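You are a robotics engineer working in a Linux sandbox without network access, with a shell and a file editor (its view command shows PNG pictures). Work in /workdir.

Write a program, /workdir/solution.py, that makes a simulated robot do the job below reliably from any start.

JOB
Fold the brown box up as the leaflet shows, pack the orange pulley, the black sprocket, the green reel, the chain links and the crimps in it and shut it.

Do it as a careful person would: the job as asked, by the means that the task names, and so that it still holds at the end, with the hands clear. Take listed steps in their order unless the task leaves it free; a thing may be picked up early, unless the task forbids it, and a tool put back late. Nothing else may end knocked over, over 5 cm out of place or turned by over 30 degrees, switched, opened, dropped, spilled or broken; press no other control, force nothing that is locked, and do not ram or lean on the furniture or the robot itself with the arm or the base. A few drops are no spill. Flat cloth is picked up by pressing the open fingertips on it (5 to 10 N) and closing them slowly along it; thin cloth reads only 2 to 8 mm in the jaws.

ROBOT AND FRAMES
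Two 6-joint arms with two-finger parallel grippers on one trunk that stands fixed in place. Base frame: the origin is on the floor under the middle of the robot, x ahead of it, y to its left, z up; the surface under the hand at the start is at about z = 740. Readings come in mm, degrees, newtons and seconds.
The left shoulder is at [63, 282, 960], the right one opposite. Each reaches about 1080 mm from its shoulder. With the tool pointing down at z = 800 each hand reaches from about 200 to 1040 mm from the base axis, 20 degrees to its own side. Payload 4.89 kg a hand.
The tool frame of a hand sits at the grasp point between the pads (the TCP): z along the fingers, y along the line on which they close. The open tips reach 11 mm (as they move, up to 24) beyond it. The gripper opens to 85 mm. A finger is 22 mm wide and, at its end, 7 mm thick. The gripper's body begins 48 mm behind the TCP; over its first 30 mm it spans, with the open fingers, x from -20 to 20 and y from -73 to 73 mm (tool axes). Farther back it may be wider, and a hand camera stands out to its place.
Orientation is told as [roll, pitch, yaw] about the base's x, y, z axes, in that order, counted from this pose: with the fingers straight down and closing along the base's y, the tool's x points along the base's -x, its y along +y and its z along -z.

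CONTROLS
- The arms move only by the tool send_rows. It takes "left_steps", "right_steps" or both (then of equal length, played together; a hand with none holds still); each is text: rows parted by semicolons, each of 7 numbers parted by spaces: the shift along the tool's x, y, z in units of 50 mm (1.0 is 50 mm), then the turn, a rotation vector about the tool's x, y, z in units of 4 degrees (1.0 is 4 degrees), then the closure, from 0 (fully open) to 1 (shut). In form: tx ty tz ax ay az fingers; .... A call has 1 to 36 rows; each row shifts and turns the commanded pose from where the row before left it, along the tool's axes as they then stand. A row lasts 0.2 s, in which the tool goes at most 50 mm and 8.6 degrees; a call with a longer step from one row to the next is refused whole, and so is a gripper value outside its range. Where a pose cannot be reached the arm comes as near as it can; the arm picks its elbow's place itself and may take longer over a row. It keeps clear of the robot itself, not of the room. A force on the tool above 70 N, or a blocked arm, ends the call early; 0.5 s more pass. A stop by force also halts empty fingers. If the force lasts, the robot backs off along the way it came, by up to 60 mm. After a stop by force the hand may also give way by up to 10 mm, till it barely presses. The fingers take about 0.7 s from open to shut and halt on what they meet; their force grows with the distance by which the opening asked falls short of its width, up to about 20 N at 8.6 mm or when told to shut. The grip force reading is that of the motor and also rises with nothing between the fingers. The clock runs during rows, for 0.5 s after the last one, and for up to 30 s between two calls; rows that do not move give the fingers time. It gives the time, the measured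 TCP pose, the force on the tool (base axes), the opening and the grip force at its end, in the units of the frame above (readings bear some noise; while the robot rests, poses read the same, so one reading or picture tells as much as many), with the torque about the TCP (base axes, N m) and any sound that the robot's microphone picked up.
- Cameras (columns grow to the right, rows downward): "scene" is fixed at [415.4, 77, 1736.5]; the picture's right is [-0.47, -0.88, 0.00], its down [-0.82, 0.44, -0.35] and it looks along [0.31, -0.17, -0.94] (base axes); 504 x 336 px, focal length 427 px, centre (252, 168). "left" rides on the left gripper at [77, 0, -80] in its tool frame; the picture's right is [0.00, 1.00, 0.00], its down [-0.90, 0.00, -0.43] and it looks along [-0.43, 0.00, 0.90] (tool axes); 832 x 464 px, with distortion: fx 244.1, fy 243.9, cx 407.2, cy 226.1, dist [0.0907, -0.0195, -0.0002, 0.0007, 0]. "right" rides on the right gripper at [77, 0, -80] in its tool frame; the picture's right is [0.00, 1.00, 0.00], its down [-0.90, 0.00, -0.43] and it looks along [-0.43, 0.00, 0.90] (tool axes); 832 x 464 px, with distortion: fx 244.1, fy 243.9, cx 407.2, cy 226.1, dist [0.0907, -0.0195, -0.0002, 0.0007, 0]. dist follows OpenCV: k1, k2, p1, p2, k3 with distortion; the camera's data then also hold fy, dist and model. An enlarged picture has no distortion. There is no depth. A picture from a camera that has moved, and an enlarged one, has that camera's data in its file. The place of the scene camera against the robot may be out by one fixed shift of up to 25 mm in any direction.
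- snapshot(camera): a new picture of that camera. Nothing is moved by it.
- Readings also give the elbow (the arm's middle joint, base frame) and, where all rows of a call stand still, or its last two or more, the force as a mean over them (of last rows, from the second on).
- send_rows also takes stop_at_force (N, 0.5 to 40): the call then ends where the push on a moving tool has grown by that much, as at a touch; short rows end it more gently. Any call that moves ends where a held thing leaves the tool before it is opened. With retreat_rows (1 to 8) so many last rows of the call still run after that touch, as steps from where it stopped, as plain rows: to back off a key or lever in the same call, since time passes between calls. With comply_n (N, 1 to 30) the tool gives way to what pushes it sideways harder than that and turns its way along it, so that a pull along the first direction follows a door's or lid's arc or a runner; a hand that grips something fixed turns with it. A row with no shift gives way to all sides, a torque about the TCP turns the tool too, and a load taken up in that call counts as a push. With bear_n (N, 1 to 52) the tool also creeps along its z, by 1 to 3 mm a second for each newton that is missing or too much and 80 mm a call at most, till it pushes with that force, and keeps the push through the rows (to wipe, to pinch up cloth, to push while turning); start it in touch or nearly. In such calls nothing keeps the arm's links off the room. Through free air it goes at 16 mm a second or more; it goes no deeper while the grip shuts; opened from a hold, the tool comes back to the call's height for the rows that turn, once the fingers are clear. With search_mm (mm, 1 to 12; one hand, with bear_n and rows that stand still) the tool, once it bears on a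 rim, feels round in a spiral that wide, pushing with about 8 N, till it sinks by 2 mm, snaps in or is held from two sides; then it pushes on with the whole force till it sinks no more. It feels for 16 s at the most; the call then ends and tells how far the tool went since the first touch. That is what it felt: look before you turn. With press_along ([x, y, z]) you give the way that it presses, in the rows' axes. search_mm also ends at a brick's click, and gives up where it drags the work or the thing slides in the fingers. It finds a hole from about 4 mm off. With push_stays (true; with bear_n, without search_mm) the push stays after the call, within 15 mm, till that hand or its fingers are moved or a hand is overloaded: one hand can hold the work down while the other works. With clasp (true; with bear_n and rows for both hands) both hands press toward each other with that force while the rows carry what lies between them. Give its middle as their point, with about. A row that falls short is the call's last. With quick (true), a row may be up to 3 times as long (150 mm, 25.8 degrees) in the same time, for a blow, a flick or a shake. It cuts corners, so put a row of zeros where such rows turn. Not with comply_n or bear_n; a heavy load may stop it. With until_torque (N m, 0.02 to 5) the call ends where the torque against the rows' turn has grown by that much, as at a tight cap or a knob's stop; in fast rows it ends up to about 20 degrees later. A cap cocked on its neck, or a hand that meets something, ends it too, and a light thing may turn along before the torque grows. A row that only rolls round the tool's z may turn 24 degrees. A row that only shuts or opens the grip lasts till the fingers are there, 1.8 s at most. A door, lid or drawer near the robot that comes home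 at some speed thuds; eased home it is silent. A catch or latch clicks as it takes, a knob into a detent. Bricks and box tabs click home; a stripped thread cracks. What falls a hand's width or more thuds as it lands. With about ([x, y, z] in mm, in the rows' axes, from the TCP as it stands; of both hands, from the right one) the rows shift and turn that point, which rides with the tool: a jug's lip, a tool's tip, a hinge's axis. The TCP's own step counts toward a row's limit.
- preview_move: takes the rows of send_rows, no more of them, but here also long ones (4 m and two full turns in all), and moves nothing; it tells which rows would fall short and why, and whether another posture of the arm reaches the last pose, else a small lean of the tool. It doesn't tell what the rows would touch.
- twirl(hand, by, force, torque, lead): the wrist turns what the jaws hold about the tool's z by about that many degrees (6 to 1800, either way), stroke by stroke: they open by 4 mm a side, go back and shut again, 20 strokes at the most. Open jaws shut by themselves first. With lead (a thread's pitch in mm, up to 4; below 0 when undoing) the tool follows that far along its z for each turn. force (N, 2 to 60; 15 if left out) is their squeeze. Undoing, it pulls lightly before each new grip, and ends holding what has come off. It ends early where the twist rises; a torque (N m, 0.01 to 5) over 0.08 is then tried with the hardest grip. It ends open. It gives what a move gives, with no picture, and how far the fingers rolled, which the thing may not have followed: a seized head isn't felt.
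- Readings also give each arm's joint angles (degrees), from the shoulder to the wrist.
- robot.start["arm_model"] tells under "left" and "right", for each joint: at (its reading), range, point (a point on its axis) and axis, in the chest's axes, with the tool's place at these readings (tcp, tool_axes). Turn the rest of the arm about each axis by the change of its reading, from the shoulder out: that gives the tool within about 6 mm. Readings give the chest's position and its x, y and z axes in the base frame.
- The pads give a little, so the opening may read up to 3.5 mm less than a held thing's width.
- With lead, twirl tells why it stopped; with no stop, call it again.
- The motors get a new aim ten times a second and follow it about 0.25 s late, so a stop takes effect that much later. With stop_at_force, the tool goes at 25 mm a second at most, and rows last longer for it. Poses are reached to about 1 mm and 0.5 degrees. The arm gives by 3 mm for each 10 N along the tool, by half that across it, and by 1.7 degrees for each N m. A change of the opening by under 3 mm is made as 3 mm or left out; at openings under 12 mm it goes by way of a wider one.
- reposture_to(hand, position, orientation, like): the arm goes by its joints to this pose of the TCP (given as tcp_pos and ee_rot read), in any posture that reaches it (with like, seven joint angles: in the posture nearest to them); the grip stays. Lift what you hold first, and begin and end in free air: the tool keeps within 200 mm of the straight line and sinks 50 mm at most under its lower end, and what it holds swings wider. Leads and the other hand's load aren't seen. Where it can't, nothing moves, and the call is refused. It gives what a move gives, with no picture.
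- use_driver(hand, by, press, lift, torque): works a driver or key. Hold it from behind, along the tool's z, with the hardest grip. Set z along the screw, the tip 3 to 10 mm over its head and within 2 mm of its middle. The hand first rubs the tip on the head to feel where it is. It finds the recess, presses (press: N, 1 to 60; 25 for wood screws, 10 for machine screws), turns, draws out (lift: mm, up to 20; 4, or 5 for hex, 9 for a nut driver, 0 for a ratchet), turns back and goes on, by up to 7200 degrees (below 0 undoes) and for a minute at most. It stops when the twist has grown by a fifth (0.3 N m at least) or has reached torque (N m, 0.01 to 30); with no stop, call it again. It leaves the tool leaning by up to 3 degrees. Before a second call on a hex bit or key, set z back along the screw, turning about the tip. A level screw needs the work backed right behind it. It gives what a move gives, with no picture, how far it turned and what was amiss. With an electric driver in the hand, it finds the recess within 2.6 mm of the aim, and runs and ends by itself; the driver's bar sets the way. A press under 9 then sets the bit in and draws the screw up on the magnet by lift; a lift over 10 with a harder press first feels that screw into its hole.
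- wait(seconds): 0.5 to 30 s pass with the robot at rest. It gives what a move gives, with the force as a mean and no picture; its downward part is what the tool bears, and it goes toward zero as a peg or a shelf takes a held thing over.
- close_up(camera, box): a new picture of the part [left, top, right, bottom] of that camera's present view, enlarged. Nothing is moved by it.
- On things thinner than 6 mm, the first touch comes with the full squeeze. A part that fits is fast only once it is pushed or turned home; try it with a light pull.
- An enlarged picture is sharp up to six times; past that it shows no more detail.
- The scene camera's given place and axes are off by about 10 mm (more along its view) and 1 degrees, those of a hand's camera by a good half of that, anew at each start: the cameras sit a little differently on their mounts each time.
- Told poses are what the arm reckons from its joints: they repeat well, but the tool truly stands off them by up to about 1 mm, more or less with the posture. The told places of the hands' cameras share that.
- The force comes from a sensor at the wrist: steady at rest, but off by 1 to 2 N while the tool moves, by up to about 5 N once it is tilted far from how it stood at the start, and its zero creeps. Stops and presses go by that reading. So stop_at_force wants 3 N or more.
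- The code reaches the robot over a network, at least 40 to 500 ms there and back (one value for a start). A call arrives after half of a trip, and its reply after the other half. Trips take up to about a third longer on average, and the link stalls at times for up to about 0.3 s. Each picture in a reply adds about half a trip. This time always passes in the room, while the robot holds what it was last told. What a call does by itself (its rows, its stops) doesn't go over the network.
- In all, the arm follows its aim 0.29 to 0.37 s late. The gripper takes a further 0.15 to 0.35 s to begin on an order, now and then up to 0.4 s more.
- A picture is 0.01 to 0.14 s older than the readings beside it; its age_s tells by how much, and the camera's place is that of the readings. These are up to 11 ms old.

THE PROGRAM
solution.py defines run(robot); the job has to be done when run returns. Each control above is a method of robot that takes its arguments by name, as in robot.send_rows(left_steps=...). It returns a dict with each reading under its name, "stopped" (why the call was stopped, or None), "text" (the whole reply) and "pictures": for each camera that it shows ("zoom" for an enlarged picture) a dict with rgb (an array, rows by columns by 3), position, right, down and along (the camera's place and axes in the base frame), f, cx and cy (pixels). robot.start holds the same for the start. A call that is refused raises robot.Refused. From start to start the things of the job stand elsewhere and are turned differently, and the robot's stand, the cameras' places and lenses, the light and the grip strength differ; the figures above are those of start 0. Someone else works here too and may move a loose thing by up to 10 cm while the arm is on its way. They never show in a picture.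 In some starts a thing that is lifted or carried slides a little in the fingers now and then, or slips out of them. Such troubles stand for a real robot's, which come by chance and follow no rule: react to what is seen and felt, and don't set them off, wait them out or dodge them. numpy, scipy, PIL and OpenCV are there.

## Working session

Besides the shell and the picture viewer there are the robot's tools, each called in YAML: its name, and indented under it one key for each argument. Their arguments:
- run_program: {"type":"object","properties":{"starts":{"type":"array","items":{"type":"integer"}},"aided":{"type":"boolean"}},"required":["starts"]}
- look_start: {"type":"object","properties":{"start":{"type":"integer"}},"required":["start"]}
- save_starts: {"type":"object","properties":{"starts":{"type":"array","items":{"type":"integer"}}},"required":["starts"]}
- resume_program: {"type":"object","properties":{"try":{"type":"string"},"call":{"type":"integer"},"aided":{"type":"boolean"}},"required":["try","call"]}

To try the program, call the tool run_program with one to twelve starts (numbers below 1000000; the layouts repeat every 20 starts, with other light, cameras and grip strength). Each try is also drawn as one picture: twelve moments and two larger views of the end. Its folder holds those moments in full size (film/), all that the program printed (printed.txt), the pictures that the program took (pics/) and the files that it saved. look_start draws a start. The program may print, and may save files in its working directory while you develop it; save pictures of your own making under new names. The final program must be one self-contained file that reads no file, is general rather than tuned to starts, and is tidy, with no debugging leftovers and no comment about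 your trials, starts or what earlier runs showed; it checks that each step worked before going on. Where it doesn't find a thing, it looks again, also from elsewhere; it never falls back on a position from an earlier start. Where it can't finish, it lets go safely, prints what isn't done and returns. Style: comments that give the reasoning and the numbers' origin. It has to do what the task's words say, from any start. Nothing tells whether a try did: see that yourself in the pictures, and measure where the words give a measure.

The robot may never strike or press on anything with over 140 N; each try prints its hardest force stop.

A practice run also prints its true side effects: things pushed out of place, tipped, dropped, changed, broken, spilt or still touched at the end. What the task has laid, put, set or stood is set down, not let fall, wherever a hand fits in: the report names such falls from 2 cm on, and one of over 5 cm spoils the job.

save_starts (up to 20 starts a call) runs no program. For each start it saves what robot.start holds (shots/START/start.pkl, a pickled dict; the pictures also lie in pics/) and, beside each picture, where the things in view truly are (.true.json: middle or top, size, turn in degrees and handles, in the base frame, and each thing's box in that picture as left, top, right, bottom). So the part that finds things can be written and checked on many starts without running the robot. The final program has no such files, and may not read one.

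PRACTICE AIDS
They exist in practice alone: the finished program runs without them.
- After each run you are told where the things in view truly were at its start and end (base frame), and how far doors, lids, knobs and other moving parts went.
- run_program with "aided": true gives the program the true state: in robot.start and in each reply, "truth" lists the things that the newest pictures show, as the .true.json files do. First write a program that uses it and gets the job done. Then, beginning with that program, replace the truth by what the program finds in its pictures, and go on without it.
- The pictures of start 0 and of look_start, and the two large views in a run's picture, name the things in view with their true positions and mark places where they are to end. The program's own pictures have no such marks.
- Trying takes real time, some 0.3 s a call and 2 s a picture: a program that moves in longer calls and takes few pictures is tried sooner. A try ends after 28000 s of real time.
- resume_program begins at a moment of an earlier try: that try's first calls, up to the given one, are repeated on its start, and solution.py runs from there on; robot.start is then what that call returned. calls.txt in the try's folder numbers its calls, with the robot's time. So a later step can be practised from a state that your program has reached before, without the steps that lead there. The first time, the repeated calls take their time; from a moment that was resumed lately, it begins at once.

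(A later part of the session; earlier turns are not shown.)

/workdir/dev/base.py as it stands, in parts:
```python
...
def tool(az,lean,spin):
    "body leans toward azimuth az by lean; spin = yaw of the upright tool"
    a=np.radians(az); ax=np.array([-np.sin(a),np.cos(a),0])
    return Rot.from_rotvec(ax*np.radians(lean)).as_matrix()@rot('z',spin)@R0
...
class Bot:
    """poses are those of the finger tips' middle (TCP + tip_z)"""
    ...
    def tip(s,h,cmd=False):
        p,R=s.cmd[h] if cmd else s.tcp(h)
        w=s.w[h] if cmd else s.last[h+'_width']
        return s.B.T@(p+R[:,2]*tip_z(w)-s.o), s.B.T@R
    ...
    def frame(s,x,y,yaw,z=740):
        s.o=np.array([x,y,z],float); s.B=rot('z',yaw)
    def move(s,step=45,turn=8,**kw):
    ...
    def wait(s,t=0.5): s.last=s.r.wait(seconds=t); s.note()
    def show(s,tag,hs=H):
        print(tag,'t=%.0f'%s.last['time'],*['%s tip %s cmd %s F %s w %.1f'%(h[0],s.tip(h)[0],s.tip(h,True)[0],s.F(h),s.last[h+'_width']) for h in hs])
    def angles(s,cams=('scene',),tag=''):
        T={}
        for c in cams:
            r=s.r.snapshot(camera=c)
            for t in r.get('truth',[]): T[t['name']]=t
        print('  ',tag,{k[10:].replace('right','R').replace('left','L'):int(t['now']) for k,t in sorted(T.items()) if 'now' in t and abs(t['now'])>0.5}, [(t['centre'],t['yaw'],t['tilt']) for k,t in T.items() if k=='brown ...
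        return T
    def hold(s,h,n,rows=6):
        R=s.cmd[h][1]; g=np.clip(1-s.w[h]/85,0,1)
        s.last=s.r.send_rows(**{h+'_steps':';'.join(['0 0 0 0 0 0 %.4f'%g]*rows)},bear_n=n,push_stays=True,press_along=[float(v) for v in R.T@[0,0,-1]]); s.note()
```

run_program:
  starts: [3]
  aided: true

```text
start 3: the program ran to its end; ended at 75 s after 48 calls; force stops 0; side effects: spares box is still touched; picture: runs/006_start3/film.png
truly, at the start (base frame, mm): brown box middle [745.0, -199.0, 741.0], turned -180.0 degrees; orange pulley middle [665.0, 170.0, 758.0], turned -90.0 degrees; brown box inside top [745.0, -200.0, 743.0], turned -180.0 degrees; black sprocket middle [705.0, 90.0, 758.0], turned -90.0 degrees; green reel middle [750.0, 170.0, 759.0], turned -90.0 degrees; chain links middle [795.0, 90.0, 759.0], turned -90.0 degrees; crimps middle [840.0, 170.0, 759.0], turned -90.0 degrees; brown box right side middle [632.0, -199.0, 741.0], turned to 0.0 degrees (shut 90.0, open 0.0); brown box back wall middle [745.0, -305.0, 741.0], turned to -0.0 degrees (shut 90.0, open 0.0); brown box right back ear middle [632.0, -304.0, 741.0], turned to 0.0 degrees (shut 90.0, open 0.0); brown box front wall middle [745.0, -93.0, 741.0], turned to -0.0 degrees (shut 90.0, open 0.0); brown box right front ear middle [631.0, -92.0, 741.0], turned to -0.0 degrees (shut 90.0, open 0.0); brown box wall top middle [744.0, -66.0, 741.0], turned to -0.0 degrees (shut 90.0, open 0.0); brown box left side middle [858.0, -198.0, 741.0], turned to 0.0 degrees (shut 90.0, open 0.0); brown box inner wall middle [744.0, -39.0, 741.0], turned to 0.0 degrees (shut 90.0, open 0.0); brown box left back ear middle [858.0, -304.0, 741.0], turned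 to 0.0 degrees (shut 90.0, open 0.0)
truly, at the end (base frame, mm): brown box middle [751.0, -199.0, 741.0], turned -180.0 degrees; orange pulley middle [665.0, 170.0, 758.0], turned -90.0 degrees; brown box inside top [751.0, -200.0, 743.0], turned -180.0 degrees; black sprocket middle [705.0, 90.0, 758.0], turned -90.0 degrees; green reel middle [750.0, 170.0, 759.0], turned -90.0 degrees; chain links middle [795.0, 90.0, 759.0], turned -90.0 degrees; crimps middle [840.0, 170.0, 759.0], turned -90.0 degrees; brown box right side middle [638.0, -199.0, 742.0], turned to 1.3 degrees (shut 90.0, open 0.0); brown box front wall middle [751.0, -93.0, 742.0], turned to 0.0 degrees (shut 90.0, open 0.0); brown box right back ear middle [639.0, -304.0, 742.0], turned to 0.0 degrees (shut 90.0, open 0.0); brown box back wall middle [752.0, -305.0, 742.0], turned to 0.0 degrees (shut 90.0, open 0.0); brown box wall top middle [751.0, -66.0, 742.0], turned to -0.0 degrees (shut 90.0, open 0.0); brown box left side middle [865.0, -198.0, 742.0], turned to 0.0 degrees (shut 90.0, open 0.0); brown box right front ear middle [638.0, -92.0, 742.0], turned to -0.0 degrees (shut 90.0, open 0.0); brown box inner wall middle [751.0, -39.0, 742.0], turned to -0.0 degrees (shut 90.0, open 0.0); brown box left front ear middle [864.0, -91.0, 742.0], turned to 0.0 degrees (shut 90.0, open 0.0)
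truly, parts that move: brown box right side turns from 90 (shut) to 0 (open) degrees: 0 at the start, 0 to 2.1 on the way, 1.3 at the end; brown box back wall turns from 90 (shut) to 0 (open) degrees: -0 at the start, -0 to -0 on the way, 0 at the end; brown box right back ear turns from 90 (shut) to 0 (open) degrees: 0 at the start, 0 to 0 on the way, 0 at the end; brown box front wall turns from 90 (shut) to 0 (open) degrees: -0 at the start, -0 to -0 on the way, 0 at the end; brown box right front ear turns from 90 (shut) to 0 (open) degrees: -0 at the start, -0 to -0 on the way, -0 at the end; brown box wall top turns from 90 (shut) to 0 (open) degrees: -0 at the start, -0 to -0 on the way, -0 at the end; brown box left side turns from 90 (shut) to 0 (open) degrees: 0 at the start, 0 to 0 on the way, 0 at the end; brown box inner wall turns from 90 (shut) to 0 (open) degrees: 0 at the start, 0 to 0 on the way, -0 at the end
 -9.9   30.2] cmd [-115.  -10.   30.] F [ 1.  0. -0.] w 0.0
    {'R side': 1} [([746.0, -199.0, 741.0], -180.0, 0)]
u-100 t=40 r tip [-100.9  -10.3   30.4] cmd [-100.  -10.   30.] F [-1.   0.1  0.4] w 0.0
    {'R side': 1} [([746.0, -199.0, 741.0], -180.0, 0)]
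u-90 t=42 r tip [-91.8  -9.8  30.8] cmd [-90. -10.  30.] F [-5.3  0.1  2.5] w 0.0
    {'R side': 1} [([746.0, -199.0, 741.0], -180.0, 0)]
u-80 t=45 r tip [-87.2  -8.9  32.1] cmd [-80. -10.  30.] F [-24.1   1.4   8.1] w 0.0
    {'R side': 1} [([748.0, -199.0, 741.0], -180.0, 0)]
u-70 t=47 r tip [-81.   -8.   32.8] cmd [-70. -10.  30.] F [-40.2   0.5  13.7] w 0.0
    {'R side': 1} [([752.0, -199.0, 741.0], -180.0, 0)]
rel t=50 l tip [7.7 0.2 8.6] cmd [ 0.2 -0.2  9. ] F [ 8.7  1.3 35.9] w 0.0 r tip [-150.1   -9.6   30. ] cmd [-150.  -10.   30.] F [0.4 0.9 0.5] w 0.0
    {'R side': 1} [([752.0, -199.0, 741.0], -180.0, 0)]
    {'R side': 1} [([752.0, -199.0, 741.0], -180.0, 0)]
    {'R side': 1} [([751.0, -199.0, 741.0], -180.0, 0)]
```

```bash
cd /workdir; cat $(ls -d runs/* | tail -1)/printed.txt | cut -c1-220 | grep -v 'stopped in row'
```

```text
Lpress t=9 l tip [ 0.1 -0.1  8.5] cmd [ 0.2 -0.2  9. ] F [-7.5  2.6 25.6] w 0.0 r tip [-155.1   -9.4   20.6] cmd [-155.  -10.   20.] F [0.5 0.2 0.8] w 0.0
Rtouch t=12 l tip [ 0.2 -0.2  8.5] cmd [ 0.2 -0.2  9. ] F [-9.   3.  34.6] w 0.0 r tip [-155.    -9.6   -0.7] cmd [-155.    -9.6   -0.7] F [-0.1  2.3  3.3] w 0.0
Redge t=15 l tip [ 0.2 -0.3  8.5] cmd [ 0.2 -0.2  9. ] F [-8.6  3.1 34.3] w 0.0 r tip [-151.1   -9.9   -0.8] cmd [-151.1   -9.9   -0.8] F [1.  1.  1.6] w 0.0
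Rpush t=18 l tip [ 0.4 -0.3  8.5] cmd [ 0.2 -0.2  9. ] F [-8.2  2.6 34.2] w 0.0 r tip [-147.5   -9.9   -0. ] cmd [-145.1   -9.9    0.1] F [-4.7  2.4  0.7] w 0.0
arc3 t=20 r tip [-147.4   -9.8    1.9] cmd [-145.    -9.9    2.6] F [-3.   1.  -0.6] w 0.0
    {'R side': 2} [([745.0, -199.0, 741.0], -180.0, 0)]
arc6 t=22 r tip [-145.9   -9.9    5.2] cmd [-144.8   -9.9    5.1] F [0.3 0.9 0.4] w 0.0
    {'R side': 1} [([745.0, -199.0, 741.0], -180.0, 0)]
arc10 t=25 r tip [-144.9  -10.3    8.6] cmd [-144.4   -9.9    8.4] F [ 0.3 -0.2 -0.2] w 0.0
    {'R side': 1} [([746.0, -199.0, 741.0], -180.0, 0)]
arc20 t=28 r tip [-143.    -9.6   16.9] cmd [-142.2   -9.9   16.5] F [ 0.1 -0.1 -1.6] w 0.0
    {'R side': 1} [([746.0, -199.0, 741.0], -180.0, 0)]
arc30 t=31 r tip [-141.7  -10.    24.7] cmd [-140.7   -9.9   24.1] F [ 0.3  0.1 -0.2] w 0.0
    {'R side': 1} [([746.0, -199.0, 741.0], -180.0, 0)]
arc45 t=34 r tip [-137.9   -9.8   25.9] cmd [-137.1   -9.9   25.5] F [0.2 0.2 0.2] w 0.0
    {'R side': 1} [([746.0, -199.0, 741.0], -180.0, 0)]
u-115 t=37 r tip [-115.8   -9.9   30.2] cmd [-115.  -10.   30.] F [ 1.  0. -0.] w 0.0
    {'R side': 1} [([746.0, -199.0, 741.0], -180.0, 0)]
u-100 t=40 r tip [-100.9  -10.3   30.4] cmd [-100.  -10.   30.] F [-1.   0.1  0.4] w 0.0
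    {'R side': 1} [([746.0, -199.0, 741.0], -180.0, 0)]
u-90 t=42 r tip [-91.8  -9.8  30.8] cmd [-90. -10.  30.] F [-5.3  0.1  2.5] w 0.0
    {'R side': 1} [([746.0, -199.0, 741.0], -180.0, 0)]
u-80 t=45 r tip [-87.2  -8.9  32.1] cmd [-80. -10.  30.] F [-24.1   1.4   8.1] w 0.0
    {'R side': 1} [([748.0, -199.0, 741.0], -180.0, 0)]
u-70 t=47 r tip [-81.   -8.   32.8] cmd [-70. -10.  30.] F [-40.2   0.5  13.7] w 0.0
    {'R side': 1} [([752.0, -199.0, 741.0], -180.0, 0)]
rel t=50 l tip [7.7 0.2 8.6] cmd [ 0.2 -0.2  9. ] F [ 8.7  1.3 35.9] w 0.0 r tip [-150.1   -9.6   30. ] cmd [-150.  -10.   30.] F [0.4 0.9 0.5] w 0.0
    {'R side': 1} [([752.0, -199.0, 741.0], -180.0, 0)]
    {'R side': 1} [([752.0, -199.0, 741.0], -180.0, 0)]
    {'R side': 1} [([751.0, -199.0, 741.0], -180.0, 0)]
                                                                                                                                                                                                                            
```

```bash
cd /workdir; cat dev/base.py > solution.py; cat >> solution.py <<'EOF'
def run(robot):
    b=Bot(robot); b.frame(744.8,-198.7,0.3)
    RL=tool(90,45,180); RR=tool(0,0,0)
    b.move(left=([0,100,200],tool(90,0,90),0),right=([-155,-30,150],RR,0))
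    b.move(left=([0,100,200],tool(90,45,90),0))
    b.move(left=([0,20,30],),right=([-155,-30,20],))
    b.move(left=([0,20,-5],),stop_at_force=5,step=3)
    b.hold('left',40); b.show('Lpress')
    b.move(right=([-155,-30,-5],),stop_at_force=4,step=3); b.show('Rtouch')
    z=b.tip('right')[0][2]
    b.move(right=([-155,-30,z+1.0],),step=3)
    p=np.array([-148,-30,z+1.0])
    b.move(right=(p+[10,0,0],),step=2); b.wait(); b.show('Rpush')
    for a,pre in ((3,10),(6,10),(10,10),(20,9),(30,6),(45,0)):
        r=48
        b.move(right=(p+[pre+r*(1-np.cos(np.radians(a))),0,r*np.sin(np.radians(a))*(1 if a<31 else 0.75)],),step=2); b.wait(); b.show('arc%d'%a,['right']); b.angles()
    for u in (-115,-100,-90,-80,-70):
        b.move(right=([u,-30,30],),step=5); b.wait(); b.show('u%d'%u,['right']); b.angles()
    b.move(right=([-150,-30,30],),step=15); b.show('rel'); b.angles(); b.wait(3); b.angles(); b.wait(20); b.angles()
    print(' '*1500)
EOF
```

```text
(no output)
```

run_program:
  starts: [3]
  aided: true

```text
start 3: the program ran to its end; ended at 77 s after 48 calls; force stops 0; side effects: spares box is still touched; picture: runs/007_start3/film.png
truly, at the start (base frame, mm): brown box middle [745.0, -199.0, 741.0], turned -180.0 degrees; orange pulley middle [665.0, 170.0, 758.0], turned -90.0 degrees; brown box inside top [745.0, -200.0, 743.0], turned -180.0 degrees; black sprocket middle [705.0, 90.0, 758.0], turned -90.0 degrees; green reel middle [750.0, 170.0, 759.0], turned -90.0 degrees; chain links middle [795.0, 90.0, 759.0], turned -90.0 degrees; crimps middle [840.0, 170.0, 759.0], turned -90.0 degrees; brown box right side middle [632.0, -199.0, 741.0], turned to 0.0 degrees (shut 90.0, open 0.0); brown box back wall middle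 [745.0, -305.0, 741.0], turned to -0.0 degrees (shut 90.0, open 0.0); brown box right back ear middle [632.0, -304.0, 741.0], turned to 0.0 degrees (shut 90.0, open 0.0); brown box front wall middle [745.0, -93.0, 741.0], turned to -0.0 degrees (shut 90.0, open 0.0); brown box right front ear middle [631.0, -92.0, 741.0], turned to -0.0 degrees (shut 90.0, open 0.0); brown box wall top middle [744.0, -66.0, 741.0], turned to -0.0 degrees (shut 90.0, open 0.0); brown box left side middle [858.0, -198.0, 741.0], turned to 0.0 degrees (shut 90.0, open 0.0); brown box inner wall middle [744.0, -39.0, 741.0], turned to 0.0 degrees (shut 90.0, open 0.0); brown box left back ear middle [858.0, -304.0, 741.0], turned to 0.0 degrees (shut 90.0, open 0.0)
truly, at the end (base frame, mm): brown box middle [749.0, -199.0, 741.0], turned -179.0 degrees; orange pulley middle [665.0, 170.0, 758.0], turned -90.0 degrees; brown box inside top [749.0, -200.0, 743.0], turned -179.0 degrees; black sprocket middle [705.0, 90.0, 758.0], turned -90.0 degrees; green reel middle [750.0, 170.0, 759.0], turned -90.0 degrees; chain links middle [795.0, 90.0, 759.0], turned -90.0 degrees; crimps middle [840.0, 170.0, 759.0], turned -90.0 degrees; brown box right side middle [636.0, -201.0, 742.0], turned to 0.0 degrees (shut 90.0, open 0.0); brown box front wall middle [747.0, -93.0, 742.0], turned to 0.1 degrees (shut 90.0, open 0.0); brown box wall top middle [746.0, -66.0, 742.0], turned to -0.0 degrees (shut 90.0, open 0.0); brown box right back ear middle [639.0, -306.0, 742.0], turned to 0.0 degrees (shut 90.0, open 0.0); brown box left side middle [862.0, -196.0, 742.0], turned to 0.0 degrees (shut 90.0, open 0.0); brown box inner wall middle [746.0, -39.0, 742.0], turned to -0.0 degrees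 (shut 90.0, open 0.0); brown box right front ear middle [634.0, -94.0, 742.0], turned to 0.0 degrees (shut 90.0, open 0.0); brown box left front ear middle [860.0, -89.0, 742.0], turned to 0.0 degrees (shut 90.0, open 0.0); brown box back wall middle [751.0, -304.0, 741.0], turned to 0.0 degrees (shut 90.0, open 0.0)
truly, parts that move: brown box right side turns from 90 (shut) to 0 (open) degrees: 0 at the start, 0 to 8.2 on the way, 0 at the end; brown box back wall turns from 90 (shut) to 0 (open) degrees: -0 at the start, -0 to -0 on the way, 0 at the end; brown box right back ear turns from 90 (shut) to 0 (open) degrees: 0 at the start, 0 to 0 on the way, 0 at the end; brown box front wall turns from 90 (shut) to 0 (open) degrees: -0 at the start, -0 to 0.1 on the way, 0.1 at the end; brown box right front ear turns from 90 (shut) to 0 (open) degrees: -0 at the start, -0 to -0 on the way, 0 at the end; brown box wall top turns from 90 (shut) to 0 (open) degrees: -0 at the start, -0 to -0 on the way, -0 at the end; brown box left side turns from 90 (shut) to 0 (open) degrees: 0 at the start, 0 to 0 on the way, 0 at the end; brown box inner wall turns from 90 (shut) to 0 (open) degrees: 0 at the start, 0 to 0 on the way, -0 at the end
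 1.1  0.5] w 0.0
    {} [([749.0, -198.0, 741.0], -179.0, 0)]
u-115 t=39 r tip [-115.3  -30.4   29. ] cmd [-115.  -30.   30.] F [-0.4  0.6  0. ] w 0.0
    {} [([749.0, -198.0, 741.0], -179.0, 0)]
u-100 t=42 r tip [-100.3  -30.    28.9] cmd [-100.  -30.   30.] F [ 0.  -0.   0.7] w 0.0
    {} [([749.0, -198.0, 741.0], -179.0, 0)]
u-90 t=44 r tip [-90.2 -30.4  29.4] cmd [-90. -30.  30.] F [-0.2  0.4  0.4] w 0.0
    {} [([749.0, -198.0, 741.0], -179.0, 0)]
u-80 t=47 r tip [-81.1 -30.1  28.8] cmd [-80. -30.  30.] F [-0.5  0.5  0.1] w 0.0
    {} [([749.0, -198.0, 741.0], -179.0, 0)]
u-70 t=49 r tip [-70.  -30.2  29.6] cmd [-70. -30.  30.] F [ 0.2 -0.1  1.3] w 0.0
    {} [([749.0, -198.0, 741.0], -179.0, 0)]
rel t=52 l tip [ 3.9 20.6 10. ] cmd [ 0.4 20.  10.3] F [-1.6  1.8 39.1] w 0.0 r tip [-150.   -30.4   29. ] cmd [-150.  -30.   30.] F [0.6 0.4 0.3] w 0.0
    {} [([749.0, -198.0, 741.0], -179.0, 0)]
    {} [([749.0, -199.0, 741.0], -179.0, 0)]
    {} [([749.0, -199.0, 741.0], -179.0, 0)]
```

```bash
cd /workdir; cat $(ls -d runs/* | tail -1)/printed.txt | cut -c1-220 | grep -v 'stopped in row'
```

```text
Lpress t=12 l tip [ 0.5 20.3  9.9] cmd [ 0.4 20.  10.3] F [-8.3  2.1 29. ] w 0.0 r tip [-156.2  -29.9   21. ] cmd [-155.  -30.   20.] F [0.3 0.1 0.6] w 0.0
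Rtouch t=14 l tip [ 0.6 20.3  9.9] cmd [ 0.4 20.  10.3] F [-10.1   2.3  39.9] w 0.0 r tip [-155.9  -29.8   -0.5] cmd [-155.9  -29.8   -0.5] F [-0.7  1.2  2.7] w 0.0
Rpush t=20 l tip [ 3.3 21.1 10. ] cmd [ 0.4 20.  10.3] F [-1.6  2.7 38.6] w 0.0 r tip [-144.1  -31.1   -0.7] cmd [-138.   -30.     0.5] F [-17.2  -3.3   6. ] w 0.0
arc3 t=22 r tip [-143.9  -31.3   -0.3] cmd [-137.9  -30.     3. ] F [-15.   -2.   -0.6] w 0.0
    {} [([749.0, -198.0, 741.0], -179.0, 0)]
arc6 t=25 r tip [-143.6  -31.2    2.2] cmd [-137.7  -30.     5.5] F [-14.7  -2.   -0.9] w 0.0
    {'R side': 3} [([749.0, -198.0, 741.0], -179.0, 0)]
arc10 t=27 r tip [-142.8  -31.2    6.3] cmd [-137.3  -30.     8.8] F [-14.1  -1.8  -1. ] w 0.0
    {'R side': 8} [([749.0, -198.0, 741.0], -179.0, 0)]
arc20 t=30 r tip [-135.7  -30.4   15.7] cmd [-136.1  -30.    16.9] F [-0.1 -0.   0. ] w 0.0
    {} [([749.0, -198.0, 741.0], -179.0, 0)]
arc30 t=33 r tip [-135.7  -30.5   23.9] cmd [-135.6  -30.    24.5] F [ 0.5  0.8 -0.3] w 0.0
    {} [([749.0, -198.0, 741.0], -179.0, 0)]
arc45 t=36 r tip [-134.1  -30.5   24.3] cmd [-133.9  -30.    25.9] F [-0.1  1.1  0.5] w 0.0
    {} [([749.0, -198.0, 741.0], -179.0, 0)]
u-115 t=39 r tip [-115.3  -30.4   29. ] cmd [-115.  -30.   30.] F [-0.4  0.6  0. ] w 0.0
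    {} [([749.0, -198.0, 741.0], -179.0, 0)]
u-100 t=42 r tip [-100.3  -30.    28.9] cmd [-100.  -30.   30.] F [ 0.  -0.   0.7] w 0.0
    {} [([749.0, -198.0, 741.0], -179.0, 0)]
u-90 t=44 r tip [-90.2 -30.4  29.4] cmd [-90. -30.  30.] F [-0.2  0.4  0.4] w 0.0
    {} [([749.0, -198.0, 741.0], -179.0, 0)]
u-80 t=47 r tip [-81.1 -30.1  28.8] cmd [-80. -30.  30.] F [-0.5  0.5  0.1] w 0.0
    {} [([749.0, -198.0, 741.0], -179.0, 0)]
u-70 t=49 r tip [-70.  -30.2  29.6] cmd [-70. -30.  30.] F [ 0.2 -0.1  1.3] w 0.0
    {} [([749.0, -198.0, 741.0], -179.0, 0)]
rel t=52 l tip [ 3.9 20.6 10. ] cmd [ 0.4 20.  10.3] F [-1.6  1.8 39.1] w 0.0 r tip [-150.   -30.4   29. ] cmd [-150.  -30.   30.] F [0.6 0.4 0.3] w 0.0
    {} [([749.0, -198.0, 741.0], -179.0, 0)]
    {} [([749.0, -199.0, 741.0], -179.0, 0)]
    {} [([749.0, -199.0, 741.0], -179.0, 0)]
                                                                                                                                                                                                                            
```

```bash
cd /workdir; cat dev/base.py > solution.py; cat >> solution.py <<'EOF'
def run(robot):
    b=Bot(robot); b.frame(744.8,-198.7,0.3)
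    RR=tool(0,0,0)
    b.move(left=([0,100,200],tool(90,0,90),0),right=([-155,0,150],RR,0))
    b.move(left=([0,100,200],tool(90,45,90),0))
    b.move(left=([0,0,30],),right=([-155,0,20],))
    b.move(left=([0,0,-5],),stop_at_force=5,step=3)
    b.hold('left',50,10); b.wait(); b.show('Lpress')
    p=np.array([-148,0,0.8])
    b.move(right=([-152,0,0.8],),step=5)
    b.move(right=(p+[18,0,1.5],),step=2); b.wait(); b.show('Rpush')
    for a,pre in ((4,18),(8,18),(12,18),(16,18),(20,18),(25,17),(30,15),(35,12),(40,9),(45,6)):
        r=48
        b.move(right=(p+[pre+r*(1-np.cos(np.radians(a))),0,1.5+r*np.sin(np.radians(a))*(1-a/250)],tool(180,a*0.5,0)),step=2); b.wait(); b.show('arc%d'%a,['right']); b.angles()
    for u in (-110,-100,-90,-80,-70):
        b.move(right=([u,0,30],),step=5); b.wait(); b.show('u%d'%u,['right']); b.angles()
    b.move(right=([-150,0,30],),step=15); b.show('rel'); b.angles(); b.wait(3); b.angles(); b.wait(20); b.angles()
    print(' '*1500)
EOF
```

```text
(no output)
```

run_program:
  starts: [3]
  aided: true

```text
start 3: the program ran to its end; ended at 86 s after 60 calls; force stops 0; side effects: spares box is still touched; picture: runs/008_start3/film.png
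truly, at the start (base frame, mm): brown box middle [745.0, -199.0, 741.0], turned -180.0 degrees; orange pulley middle [665.0, 170.0, 758.0], turned -90.0 degrees; brown box inside top [745.0, -200.0, 743.0], turned -180.0 degrees; black sprocket middle [705.0, 90.0, 758.0], turned -90.0 degrees; green reel middle [750.0, 170.0, 759.0], turned -90.0 degrees; chain links middle [795.0, 90.0, 759.0], turned -90.0 degrees; crimps middle [840.0, 170.0, 759.0], turned -90.0 degrees; brown box right side middle [632.0, -199.0, 741.0], turned to 0.0 degrees (shut 90.0, open 0.0); brown box back wall middle [745.0, -305.0, 741.0], turned to -0.0 degrees (shut 90.0, open 0.0); brown box right back ear middle [632.0, -304.0, 741.0], turned to 0.0 degrees (shut 90.0, open 0.0); brown box front wall middle [745.0, -93.0, 741.0], turned to -0.0 degrees (shut 90.0, open 0.0); brown box right front ear middle [631.0, -92.0, 741.0], turned to -0.0 degrees (shut 90.0, open 0.0); brown box wall top middle [744.0, -66.0, 741.0], turned to -0.0 degrees (shut 90.0, open 0.0); brown box left side middle [858.0, -198.0, 741.0], turned to 0.0 degrees (shut 90.0, open 0.0); brown box inner wall middle [744.0, -39.0, 741.0], turned to 0.0 degrees (shut 90.0, open 0.0); brown box left back ear middle [858.0, -304.0, 741.0], turned to 0.0 degrees (shut 90.0, open 0.0)
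truly, at the end (base frame, mm): brown box middle [753.0, -199.0, 741.0], turned -180.0 degrees; orange pulley middle [665.0, 170.0, 758.0], turned -90.0 degrees; brown box inside top [753.0, -200.0, 743.0], turned -180.0 degrees; black sprocket middle [705.0, 90.0, 758.0], turned -90.0 degrees; green reel middle [750.0, 170.0, 759.0], turned -90.0 degrees; chain links middle [795.0, 90.0, 759.0], turned -90.0 degrees; crimps middle [840.0, 170.0, 759.0], turned -90.0 degrees; brown box right side middle [640.0, -200.0, 747.0], turned to 12.3 degrees (shut 90.0, open 0.0); brown box front wall middle [752.0, -93.0, 742.0], turned to 0.1 degrees (shut 90.0, open 0.0); brown box wall top middle [752.0, -66.0, 742.0], turned to -0.0 degrees (shut 90.0, open 0.0); brown box left side middle [866.0, -198.0, 742.0], turned to 0.0 degrees (shut 90.0, open 0.0); brown box back wall middle [754.0, -305.0, 741.0], turned to 0.0 degrees (shut 90.0, open 0.0); brown box right back ear middle [641.0, -305.0, 747.0], turned to 0.1 degrees (shut 90.0, open 0.0); brown box right front ear middle [640.0, -92.0, 747.0], turned to 0.1 degrees (shut 90.0, open 0.0); brown box inner wall middle [752.0, -39.0, 742.0], turned to -0.0 degrees (shut 90.0, open 0.0); brown box left front ear middle [865.0, -91.0, 742.0], turned to 0.1 degrees (shut 90.0, open 0.0)
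truly, parts that move: brown box right side turns from 90 (shut) to 0 (open) degrees: 0 at the start, 0 to 31.9 on the way, 12.3 at the end; brown box back wall turns from 90 (shut) to 0 (open) degrees: -0 at the start, -0 to -0 on the way, 0 at the end; brown box right back ear turns from 90 (shut) to 0 (open) degrees: 0 at the start, 0 to 0.1 on the way, 0.1 at the end; brown box front wall turns from 90 (shut) to 0 (open) degrees: -0 at the start, -0 to 0.1 on the way, 0.1 at the end; brown box right front ear turns from 90 (shut) to 0 (open) degrees: -0 at the start, -0 to 0.1 on the way, 0.1 at the end; brown box wall top turns from 90 (shut) to 0 (open) degrees: -0 at the start, -0 to -0 on the way, -0 at the end; brown box left side turns from 90 (shut) to 0 (open) degrees: 0 at the start, 0 to 0 on the way, 0 at the end; brown box inner wall turns from 90 (shut) to 0 (open) degrees: 0 at the start, 0 to 0 on the way, -0 at the end
   29.7] cmd [-110.   -0.   30.] F [ 0.7 -0.6 -0.7] w 0.0
    {'R side': 12} [([754.0, -198.0, 741.0], -179.0, 0)]
u-100 t=51 r tip [-100.4   -0.8   30.1] cmd [-100.    0.   30.] F [ 0.8 -0.7 -0.7] w 0.0
    {'R side': 12} [([754.0, -198.0, 741.0], -179.0, 0)]
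u-90 t=54 r tip [-90.6   0.   29.8] cmd [-90.  -0.  30.] F [-0.3  0.3 -0.1] w 0.0
    {'R side': 12} [([754.0, -198.0, 741.0], -179.0, 0)]
u-80 t=56 r tip [-80.7  -1.   30.3] cmd [-80.  -0.  30.] F [ 1.   0.  -0.6] w 0.0
    {'R side': 12} [([754.0, -199.0, 741.0], -179.0, 0)]
u-70 t=59 r tip [-70.7  -0.5  29.8] cmd [-70.   0.  30.] F [0.  0.4 0.1] w 0.0
    {'R side': 12} [([754.0, -199.0, 741.0], -180.0, 0)]
rel t=61 l tip [ 6.5  1.3 10.1] cmd [-0.   0.2 10.6] F [ 5.1  2.3 48.6] w 0.0 r tip [-150.6   -0.7   29.9] cmd [-150.   -0.   30.] F [0.7 0.6 0.7] w 0.0
    {'R side': 12} [([754.0, -199.0, 741.0], -180.0, 0)]
    {'R side': 12} [([754.0, -199.0, 741.0], -180.0, 0)]
    {'R side': 12} [([753.0, -199.0, 741.0], -180.0, 0)]
```

```bash
cd /workdir; cat $(ls -d runs/* | tail -1)/printed.txt | cut -c1-220 | grep -v 'stopped in row'
```

```text
Lpress t=14 l tip [0.3 0.4 9.9] cmd [-0.   0.2 10.6] F [-14.9   5.9  49.9] w 0.0 r tip [-156.2    0.1   21.4] cmd [-155.   -0.   20.] F [0.1 1.2 0.9] w 0.0
Rpush t=20 l tip [6.8 1.7 9.9] cmd [-0.   0.2 10.6] F [ 6.   2.5 47.7] w 0.0 r tip [-139.3   -0.8    0.4] cmd [-130.     0.     2.3] F [-23.8  -1.5   2.5] w 0.0
arc4 t=23 r tip [-138.9   -0.6    2.9] cmd [-129.9    0.     5.6] F [-21.2  -0.9  -0.1] w 0.0
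    {'R side': 3} [([754.0, -198.0, 741.0], -179.0, 0)]
arc8 t=25 r tip [-138.2   -0.8    6.2] cmd [-129.5    0.     8.8] F [-20.8  -1.4  -0.2] w 0.0
    {'R side': 7} [([754.0, -198.0, 741.0], -179.0, 0)]
arc12 t=28 r tip [-137.3   -0.8    9.6] cmd [-129.    -0.    11.8] F [-21.2  -2.1  -0.9] w 0.0
    {'R side': 12} [([754.0, -198.0, 741.0], -179.0, 0)]
arc16 t=31 r tip [-136.4   -0.8   12.5] cmd [-128.1   -0.    14.7] F [-20.8  -2.5   1.3] w 0.0
    {'R side': 16} [([754.0, -198.0, 741.0], -179.0, 0)]
arc20 t=33 r tip [-134.5   -0.8   16.7] cmd [-127.1   -0.    17.4] F [-19.3  -2.2   2.4] w 0.0
    {'R side': 22} [([754.0, -198.0, 741.0], -179.0, 0)]
arc25 t=36 r tip [-132.3   -0.7   20.6] cmd [-126.5   -0.    20.6] F [-15.   -1.7   2.9] w 0.0
    {'R side': 28} [([754.0, -198.0, 741.0], -179.0, 0)]
arc30 t=38 r tip [-130.8   -0.9   22.8] cmd [-126.6    0.    23.4] F [-10.   -1.2   1. ] w 0.0
    {'R side': 31} [([754.0, -198.0, 741.0], -179.0, 0)]
arc35 t=41 r tip [-127.8   -0.1   26.3] cmd [-127.3    0.    26. ] F [-0.4 -1.  -0.3] w 0.0
    {'R side': 12} [([754.0, -198.0, 741.0], -179.0, 0)]
arc40 t=43 r tip [-128.    -0.2   28.2] cmd [-127.8   -0.    28.2] F [ 0.2 -0.3 -0.1] w 0.0
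    {'R side': 12} [([754.0, -198.0, 741.0], -179.0, 0)]
arc45 t=46 r tip [-128.7   -1.    30. ] cmd [-127.9    0.    30.1] F [0.7 0.3 0.1] w 0.0
    {'R side': 12} [([754.0, -198.0, 741.0], -179.0, 0)]
u-110 t=49 r tip [-110.7   -0.6   29.7] cmd [-110.   -0.   30.] F [ 0.7 -0.6 -0.7] w 0.0
    {'R side': 12} [([754.0, -198.0, 741.0], -179.0, 0)]
u-100 t=51 r tip [-100.4   -0.8   30.1] cmd [-100.    0.   30.] F [ 0.8 -0.7 -0.7] w 0.0
    {'R side': 12} [([754.0, -198.0, 741.0], -179.0, 0)]
u-90 t=54 r tip [-90.6   0.   29.8] cmd [-90.  -0.  30.] F [-0.3  0.3 -0.1] w 0.0
    {'R side': 12} [([754.0, -198.0, 741.0], -179.0, 0)]
u-80 t=56 r tip [-80.7  -1.   30.3] cmd [-80.  -0.  30.] F [ 1.   0.  -0.6] w 0.0
    {'R side': 12} [([754.0, -199.0, 741.0], -179.0, 0)]
u-70 t=59 r tip [-70.7  -0.5  29.8] cmd [-70.   0.  30.] F [0.  0.4 0.1] w 0.0
    {'R side': 12} [([754.0, -199.0, 741.0], -180.0, 0)]
rel t=61 l tip [ 6.5  1.3 10.1] cmd [-0.   0.2 10.6] F [ 5.1  2.3 48.6] w 0.0 r tip [-150.6   -0.7   29.9] cmd [-150.   -0.   30.] F [0.7 0.6 0.7] w 0.0
    {'R side': 12} [([754.0, -199.0, 741.0], -180.0, 0)]
    {'R side': 12} [([754.0, -199.0, 741.0], -180.0, 0)]
    {'R side': 12} [([753.0, -199.0, 741.0], -180.0, 0)]
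                                                                                                                                                                                                                            
```

```bash
cd /workdir; cat dev/base.py > solution.py; cat >> solution.py <<'EOF'
def run(robot):
    b=Bot(robot); b.frame(753.3,-198.9,0.3)
    RR=tool(0,0,0)
    b.move(right=([-160,0,20],RR)); b.move(right=([-155,0,3],),step=8)
    b.move(right=[([-146,0,3],),([-142,0,10],),([-130,0,20],)],step=3); b.wait(); b.show('a',['right']); b.angles()
    b.move(right=([-150,0,20],),step=10); b.angles(tag='rel')
    for u,z in ((-115,28),(-101.5,30),(-91,30),(-82,30),(-74,28),(-66,22)):
        b.move(right=([u,0,z],),step=5); b.wait(); b.show('u%d'%u,['right']); b.angles()
        b.move(right=([u-35,0,z],),step=10); b.angles(tag='rel')
    b.wait(30); b.angles(tag='30s'); b.wait(30);b.wait(30);b.wait(30); b.angles(tag='120s')
    print(' '*1500)
EOF
```

```text
(no output)
```

resume_program:
  try: "008_start3"
  call: 60
  aided: true

```text
start 3: the program ran to its end; ended at 253 s after 43 calls; force stops 0; side effects: spares box is still touched; picture: runs/009_start3/film.png
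truly, at the start (base frame, mm): brown box middle [745.0, -199.0, 741.0], turned -180.0 degrees; orange pulley middle [665.0, 170.0, 758.0], turned -90.0 degrees; brown box inside top [745.0, -200.0, 743.0], turned -180.0 degrees; black sprocket middle [705.0, 90.0, 758.0], turned -90.0 degrees; green reel middle [750.0, 170.0, 759.0], turned -90.0 degrees; chain links middle [795.0, 90.0, 759.0], turned -90.0 degrees; crimps middle [840.0, 170.0, 759.0], turned -90.0 degrees; brown box right side middle [632.0, -199.0, 741.0], turned to 0.0 degrees (shut 90.0, open 0.0); brown box back wall middle [745.0, -305.0, 741.0], turned to -0.0 degrees (shut 90.0, open 0.0); brown box right back ear middle [632.0, -304.0, 741.0], turned to 0.0 degrees (shut 90.0, open 0.0); brown box front wall middle [745.0, -93.0, 741.0], turned to -0.0 degrees (shut 90.0, open 0.0); brown box right front ear middle [631.0, -92.0, 741.0], turned to -0.0 degrees (shut 90.0, open 0.0); brown box wall top middle [744.0, -66.0, 741.0], turned to -0.0 degrees (shut 90.0, open 0.0); brown box left side middle [858.0, -198.0, 741.0], turned to 0.0 degrees (shut 90.0, open 0.0); brown box inner wall middle [744.0, -39.0, 741.0], turned to 0.0 degrees (shut 90.0, open 0.0); brown box left back ear middle [858.0, -304.0, 741.0], turned to 0.0 degrees (shut 90.0, open 0.0)
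truly, at the end (base frame, mm): brown box middle [752.0, -200.0, 741.0], turned -180.0 degrees; orange pulley middle [665.0, 170.0, 758.0], turned -90.0 degrees; brown box inside top [752.0, -202.0, 743.0], turned -180.0 degrees; black sprocket middle [705.0, 90.0, 758.0], turned -90.0 degrees; green reel middle [750.0, 170.0, 759.0], turned -90.0 degrees; chain links middle [795.0, 90.0, 759.0], turned -90.0 degrees; crimps middle [840.0, 170.0, 759.0], turned -90.0 degrees; brown box right side middle [640.0, -200.0, 750.0], turned to 21.8 degrees (shut 90.0, open 0.0); brown box front wall middle [751.0, -94.0, 742.0], turned to 0.1 degrees (shut 90.0, open 0.0); brown box right front ear middle [640.0, -93.0, 750.0], turned to 0.1 degrees (shut 90.0, open 0.0); brown box right back ear middle [641.0, -305.0, 750.0], turned to 0.1 degrees (shut 90.0, open 0.0); brown box wall top middle [751.0, -67.0, 742.0], turned to -0.0 degrees (shut 90.0, open 0.0); brown box left side middle [865.0, -199.0, 742.0], turned to 0.0 degrees (shut 90.0, open 0.0); brown box back wall middle [752.0, -306.0, 741.0], turned to 0.0 degrees (shut 90.0, open 0.0); brown box inner wall middle [751.0, -40.0, 742.0], turned to -0.0 degrees (shut 90.0, open 0.0); brown box left front ear middle [864.0, -92.0, 742.0], turned to 0.1 degrees (shut 90.0, open 0.0)
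truly, parts that move: brown box right side turns from 90 (shut) to 0 (open) degrees: 0 at the start, 0 to 47.7 on the way, 21.8 at the end; brown box back wall turns from 90 (shut) to 0 (open) degrees: -0 at the start, -0 to -0 on the way, 0 at the end; brown box right back ear turns from 90 (shut) to 0 (open) degrees: 0 at the start, 0 to 0.1 on the way, 0.1 at the end; brown box front wall turns from 90 (shut) to 0 (open) degrees: -0 at the start, -0 to 0.1 on the way, 0.1 at the end; brown box right front ear turns from 90 (shut) to 0 (open) degrees: -0 at the start, -0 to 0.1 on the way, 0.1 at the end; brown box wall top turns from 90 (shut) to 0 (open) degrees: -0 at the start, -0 to -0 on the way, -0 at the end; brown box left side turns from 90 (shut) to 0 (open) degrees: 0 at the start, 0 to 0 on the way, 0 at the end; brown box inner wall turns from 90 (shut) to 0 (open) degrees: 0 at the start, 0 to 0 on the way, -0 at the end
 741.0], -180.0, 0)]
   rel {'R side': 21} [([753.0, -199.0, 741.0], -180.0, 0)]
u-91 t=110 r tip [-91.6   0.7  30. ] cmd [-91.   0.  30.] F [-0.9  1.4  0.3] w 0.0
    {'R side': 21} [([753.0, -199.0, 741.0], -180.0, 0)]
   rel {'R side': 21} [([753.0, -199.0, 741.0], -180.0, 0)]
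u-82 t=116 r tip [-82.5   0.9  29.8] cmd [-82.   0.  30.] F [0.2 0.4 0. ] w 0.0
    {'R side': 21} [([753.0, -199.0, 741.0], -180.0, 0)]
   rel {'R side': 21} [([753.0, -199.0, 741.0], -180.0, 0)]
u-74 t=122 r tip [-74.5   0.9  28.4] cmd [-74.  -0.  28.] F [-0.1 -0.1  0.2] w 0.0
    {'R side': 21} [([753.0, -199.0, 741.0], -180.0, 0)]
   rel {'R side': 21} [([753.0, -199.0, 741.0], -180.0, 0)]
u-66 t=128 r tip [-66.5   1.   22.1] cmd [-66.  -0.  22.] F [-1.1  0.6  0.5] w 0.0
    {'R side': 21} [([753.0, -199.0, 741.0], -180.0, 0)]
   rel {'R side': 21} [([753.0, -199.0, 741.0], -180.0, 0)]
   30s {'R side': 21} [([752.0, -199.0, 741.0], -180.0, 0)]
   120s {'R side': 21} [([752.0, -200.0, 741.0], -180.0, 0)]
```

```bash
cd /workdir; cat $(ls -d runs/* | tail -1)/printed.txt | cut -c1-220 | grep -v 'stopped in row'
```

```text
a t=93 r tip [-133.6    0.5   21.1] cmd [-130.    0.   20.] F [-12.    0.5   6.8] w 0.0
    {'R side': 47} [([753.0, -199.0, 741.0], -180.0, 0)]
   rel {'R side': 21} [([753.0, -199.0, 741.0], -180.0, 0)]
u-115 t=98 r tip [-115.3    0.7   28.3] cmd [-115.    0.   28.] F [0.2 0.3 0.4] w 0.0
    {'R side': 21} [([753.0, -199.0, 741.0], -180.0, 0)]
   rel {'R side': 21} [([753.0, -199.0, 741.0], -180.0, 0)]
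u-101 t=104 r tip [-101.4    0.7   29.9] cmd [-101.5   -0.    30. ] F [-0.   1.1  0.5] w 0.0
    {'R side': 21} [([753.0, -199.0, 741.0], -180.0, 0)]
   rel {'R side': 21} [([753.0, -199.0, 741.0], -180.0, 0)]
u-91 t=110 r tip [-91.6   0.7  30. ] cmd [-91.   0.  30.] F [-0.9  1.4  0.3] w 0.0
    {'R side': 21} [([753.0, -199.0, 741.0], -180.0, 0)]
   rel {'R side': 21} [([753.0, -199.0, 741.0], -180.0, 0)]
u-82 t=116 r tip [-82.5   0.9  29.8] cmd [-82.   0.  30.] F [0.2 0.4 0. ] w 0.0
    {'R side': 21} [([753.0, -199.0, 741.0], -180.0, 0)]
   rel {'R side': 21} [([753.0, -199.0, 741.0], -180.0, 0)]
u-74 t=122 r tip [-74.5   0.9  28.4] cmd [-74.  -0.  28.] F [-0.1 -0.1  0.2] w 0.0
    {'R side': 21} [([753.0, -199.0, 741.0], -180.0, 0)]
   rel {'R side': 21} [([753.0, -199.0, 741.0], -180.0, 0)]
u-66 t=128 r tip [-66.5   1.   22.1] cmd [-66.  -0.  22.] F [-1.1  0.6  0.5] w 0.0
    {'R side': 21} [([753.0, -199.0, 741.0], -180.0, 0)]
   rel {'R side': 21} [([753.0, -199.0, 741.0], -180.0, 0)]
   30s {'R side': 21} [([752.0, -199.0, 741.0], -180.0, 0)]
   120s {'R side': 21} [([752.0, -200.0, 741.0], -180.0, 0)]
                                                                                                                                                                                                                            
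```

```bash
cd /workdir; cat dev/base.py > solution.py; cat >> solution.py <<'EOF'
def run(robot):
    b=Bot(robot); b.frame(753.3,-198.9,0.3)
    RR=tool(0,0,0)
    b.move(right=([-160,0,20],RR)); b.move(right=([-155,0,3],),step=8)
    b.move(right=[([-146,0,3],),([-142,0,10],),([-133,0,20],),([-123,0,26],)],step=3); b.wait(); b.show('a',['right']); b.angles()
    b.move(right=([-150,0,15],),step=10); b.angles(tag='rel')
    for u,z in ((-112,26),(-101.5,28),(-91,28),(-82,28),(-74,26),(-66,22),(-58,16)):
        b.move(right=([u,0,z],),step=5); b.wait(); b.show('u%d'%u,['right']); b.angles()
        b.move(right=([u-35,0,z-3],),step=10); b.angles(tag='rel')
    b.wait(30); b.angles(tag='30s'); b.wait(30);b.wait(30);b.wait(30); b.angles(tag='120s')
    print(' '*1500)
EOF
```

```text
(no output)
```

resume_program:
  try: "008_start3"
  call: 60
  aided: true

```text
start 3: the program ran to its end; ended at 259 s after 48 calls; force stops 0; side effects: spares box is still touched; spares box right side is still touched; picture: runs/010_start3/film.png
truly, at the start (base frame, mm): brown box middle [745.0, -199.0, 741.0], turned -180.0 degrees; orange pulley middle [665.0, 170.0, 758.0], turned -90.0 degrees; brown box inside top [745.0, -200.0, 743.0], turned -180.0 degrees; black sprocket middle [705.0, 90.0, 758.0], turned -90.0 degrees; green reel middle [750.0, 170.0, 759.0], turned -90.0 degrees; chain links middle [795.0, 90.0, 759.0], turned -90.0 degrees; crimps middle [840.0, 170.0, 759.0], turned -90.0 degrees; brown box right side middle [632.0, -199.0, 741.0], turned to 0.0 degrees (shut 90.0, open 0.0); brown box back wall middle [745.0, -305.0, 741.0], turned to -0.0 degrees (shut 90.0, open 0.0); brown box right back ear middle [632.0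, -304.0, 741.0], turned to 0.0 degrees (shut 90.0, open 0.0); brown box front wall middle [745.0, -93.0, 741.0], turned to -0.0 degrees (shut 90.0, open 0.0); brown box right front ear middle [631.0, -92.0, 741.0], turned to -0.0 degrees (shut 90.0, open 0.0); brown box wall top middle [744.0, -66.0, 741.0], turned to -0.0 degrees (shut 90.0, open 0.0); brown box left side middle [858.0, -198.0, 741.0], turned to 0.0 degrees (shut 90.0, open 0.0); brown box inner wall middle [744.0, -39.0, 741.0], turned to 0.0 degrees (shut 90.0, open 0.0); brown box left back ear middle [858.0, -304.0, 741.0], turned to 0.0 degrees (shut 90.0, open 0.0)
truly, at the end (base frame, mm): brown box middle [752.0, -200.0, 741.0], turned -180.0 degrees; orange pulley middle [665.0, 170.0, 758.0], turned -90.0 degrees; brown box inside top [753.0, -201.0, 743.0], turned -180.0 degrees; chain links middle [795.0, 90.0, 759.0], turned -90.0 degrees; brown box right side middle [676.0, -200.0, 762.0], turned to 120.6 degrees (shut 90.0, open 0.0); brown box front wall middle [752.0, -94.0, 742.0], turned to 0.0 degrees (shut 90.0, open 0.0); brown box right front ear middle [661.0, -98.0, 771.0], turned to -34.7 degrees (shut 90.0, open 0.0); brown box right back ear middle [663.0, -301.0, 770.0], turned to -34.7 degrees (shut 90.0, open 0.0); brown box wall top middle [752.0, -66.0, 742.0], turned to -0.0 degrees (shut 90.0, open 0.0); brown box left side middle [866.0, -199.0, 742.0], turned to 0.0 degrees (shut 90.0, open 0.0); brown box back wall middle [753.0, -305.0, 741.0], turned to 0.0 degrees (shut 90.0, open 0.0); brown box inner wall middle [751.0, -39.0, 742.0], turned to -0.0 degrees (shut 90.0, open 0.0); brown box left back ear middle [866.0, -304.0, 742.0], turned to 0.1 degrees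 (shut 90.0, open 0.0); brown box right lid wing middle [651.0, -410.0, 741.0], turned to 0.0 degrees (shut 90.0, open 0.0); brown box lid middle [754.0, -406.0, 741.0], turned to -0.0 degrees (shut 90.0, open 0.0); box leaflet middle [972.0, -122.0, 885.0], turned -88.0 degrees
truly, parts that move: brown box right side turns from 90 (shut) to 0 (open) degrees: 0 at the start, 0 to 158.7 on the way, 120.6 at the end; brown box back wall turns from 90 (shut) to 0 (open) degrees: -0 at the start, -0 to -0 on the way, 0 at the end; brown box right back ear turns from 90 (shut) to 0 (open) degrees: 0 at the start, -71 to 0.1 on the way, -34.7 at the end; brown box front wall turns from 90 (shut) to 0 (open) degrees: -0 at the start, -0 to 0.1 on the way, 0 at the end; brown box right front ear turns from 90 (shut) to 0 (open) degrees: -0 at the start, -71 to 0.1 on the way, -34.7 at the end; brown box wall top turns from 90 (shut) to 0 (open) degrees: -0 at the start, -0 to -0 on the way, -0 at the end; brown box left side turns from 90 (shut) to 0 (open) degrees: 0 at the start, 0 to 0 on the way, 0 at the end; brown box inner wall turns from 90 (shut) to 0 (open) degrees: 0 at the start, 0 to 0 on the way, -0 at the end
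d [-74.  -0.  26.] F [-5.7  0.5  1. ] w 0.0
    {'R back ear': -2, 'R front ear': -2, 'R side': 135} [([753.0, -199.0, 741.0], -180.0, 0)]
   rel {'R back ear': -1, 'R front ear': -1, 'R side': 79} [([753.0, -199.0, 741.0], -180.0, 0)]
u-66 t=128 r tip [-70.7   1.5  21.8] cmd [-66.  -0.  22.] F [-13.    0.6   6.7] w 0.0
    {'R back ear': -27, 'R front ear': -27, 'R side': 146} [([753.0, -199.0, 741.0], -180.0, 0)]
   rel {'R back ear': -10, 'R front ear': -10, 'R side': 89} [([753.0, -199.0, 741.0], -180.0, 0)]
u-58 t=134 r tip [-61.5   1.6  17. ] cmd [-58.   0.  16.] F [-8.9  2.3  7.9] w 0.0
    {'R back ear': -71, 'R front ear': -71, 'R side': 158} [([753.0, -199.0, 741.0], -180.0, 0)]
   rel {'R back ear': -34, 'R front ear': -34, 'R side': 121} [([753.0, -199.0, 741.0], -180.0, 0)]
   30s {'R back ear': -34, 'R front ear': -34, 'R side': 120} [([753.0, -199.0, 741.0], -180.0, 0)]
   120s {'R back ear': -34, 'R front ear': -34, 'R side': 120} [([752.0, -200.0, 741.0], -180.0, 0)]
```

```bash
cd /workdir; cat $(ls -d runs/* | tail -1)/printed.txt | cut -c1-220 | grep -v 'stopped in row'
```

```text
a t=94 r tip [-124.9    0.5   26.6] cmd [-123.   -0.   26.] F [-6.2  0.8  3.6] w 0.0
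    {'R side': 60} [([753.0, -199.0, 741.0], -180.0, 0)]
   rel {'R side': 30} [([753.0, -199.0, 741.0], -180.0, 0)]
u-112 t=99 r tip [-112.6    0.9   26.6] cmd [-112.    0.   26.] F [-4.4  0.4  2.5] w 0.0
    {'R side': 76} [([753.0, -199.0, 741.0], -180.0, 0)]
   rel {'R side': 39} [([753.0, -199.0, 741.0], -180.0, 0)]
u-101 t=105 r tip [-102.8    0.9   27.8] cmd [-101.5   -0.    28. ] F [-3.9  0.5  1.5] w 0.0
    {'R side': 88} [([753.0, -199.0, 741.0], -180.0, 0)]
   rel {'R side': 46} [([753.0, -199.0, 741.0], -180.0, 0)]
u-91 t=111 r tip [-94.1   0.6  26.5] cmd [-91.   0.  28.] F [-5.6  0.9  0.7] w 0.0
    {'R side': 106} [([753.0, -199.0, 741.0], -180.0, 0)]
   rel {'R side': 57} [([753.0, -199.0, 741.0], -180.0, 0)]
u-82 t=117 r tip [-84.9   0.9  27.1] cmd [-82.   0.  28.] F [-5.7  1.4  0.6] w 0.0
    {'R side': 123} [([753.0, -199.0, 741.0], -180.0, 0)]
   rel {'R side': 69} [([753.0, -199.0, 741.0], -180.0, 0)]
u-74 t=122 r tip [-77.1   1.2  25.8] cmd [-74.  -0.  26.] F [-5.7  0.5  1. ] w 0.0
    {'R back ear': -2, 'R front ear': -2, 'R side': 135} [([753.0, -199.0, 741.0], -180.0, 0)]
   rel {'R back ear': -1, 'R front ear': -1, 'R side': 79} [([753.0, -199.0, 741.0], -180.0, 0)]
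u-66 t=128 r tip [-70.7   1.5  21.8] cmd [-66.  -0.  22.] F [-13.    0.6   6.7] w 0.0
    {'R back ear': -27, 'R front ear': -27, 'R side': 146} [([753.0, -199.0, 741.0], -180.0, 0)]
   rel {'R back ear': -10, 'R front ear': -10, 'R side': 89} [([753.0, -199.0, 741.0], -180.0, 0)]
u-58 t=134 r tip [-61.5   1.6  17. ] cmd [-58.   0.  16.] F [-8.9  2.3  7.9] w 0.0
    {'R back ear': -71, 'R front ear': -71, 'R side': 158} [([753.0, -199.0, 741.0], -180.0, 0)]
   rel {'R back ear': -34, 'R front ear': -34, 'R side': 121} [([753.0, -199.0, 741.0], -180.0, 0)]
   30s {'R back ear': -34, 'R front ear': -34, 'R side': 120} [([753.0, -199.0, 741.0], -180.0, 0)]
   120s {'R back ear': -34, 'R front ear': -34, 'R side': 120} [([752.0, -200.0, 741.0], -180.0, 0)]
                                                                                                                                                                                                                            
```

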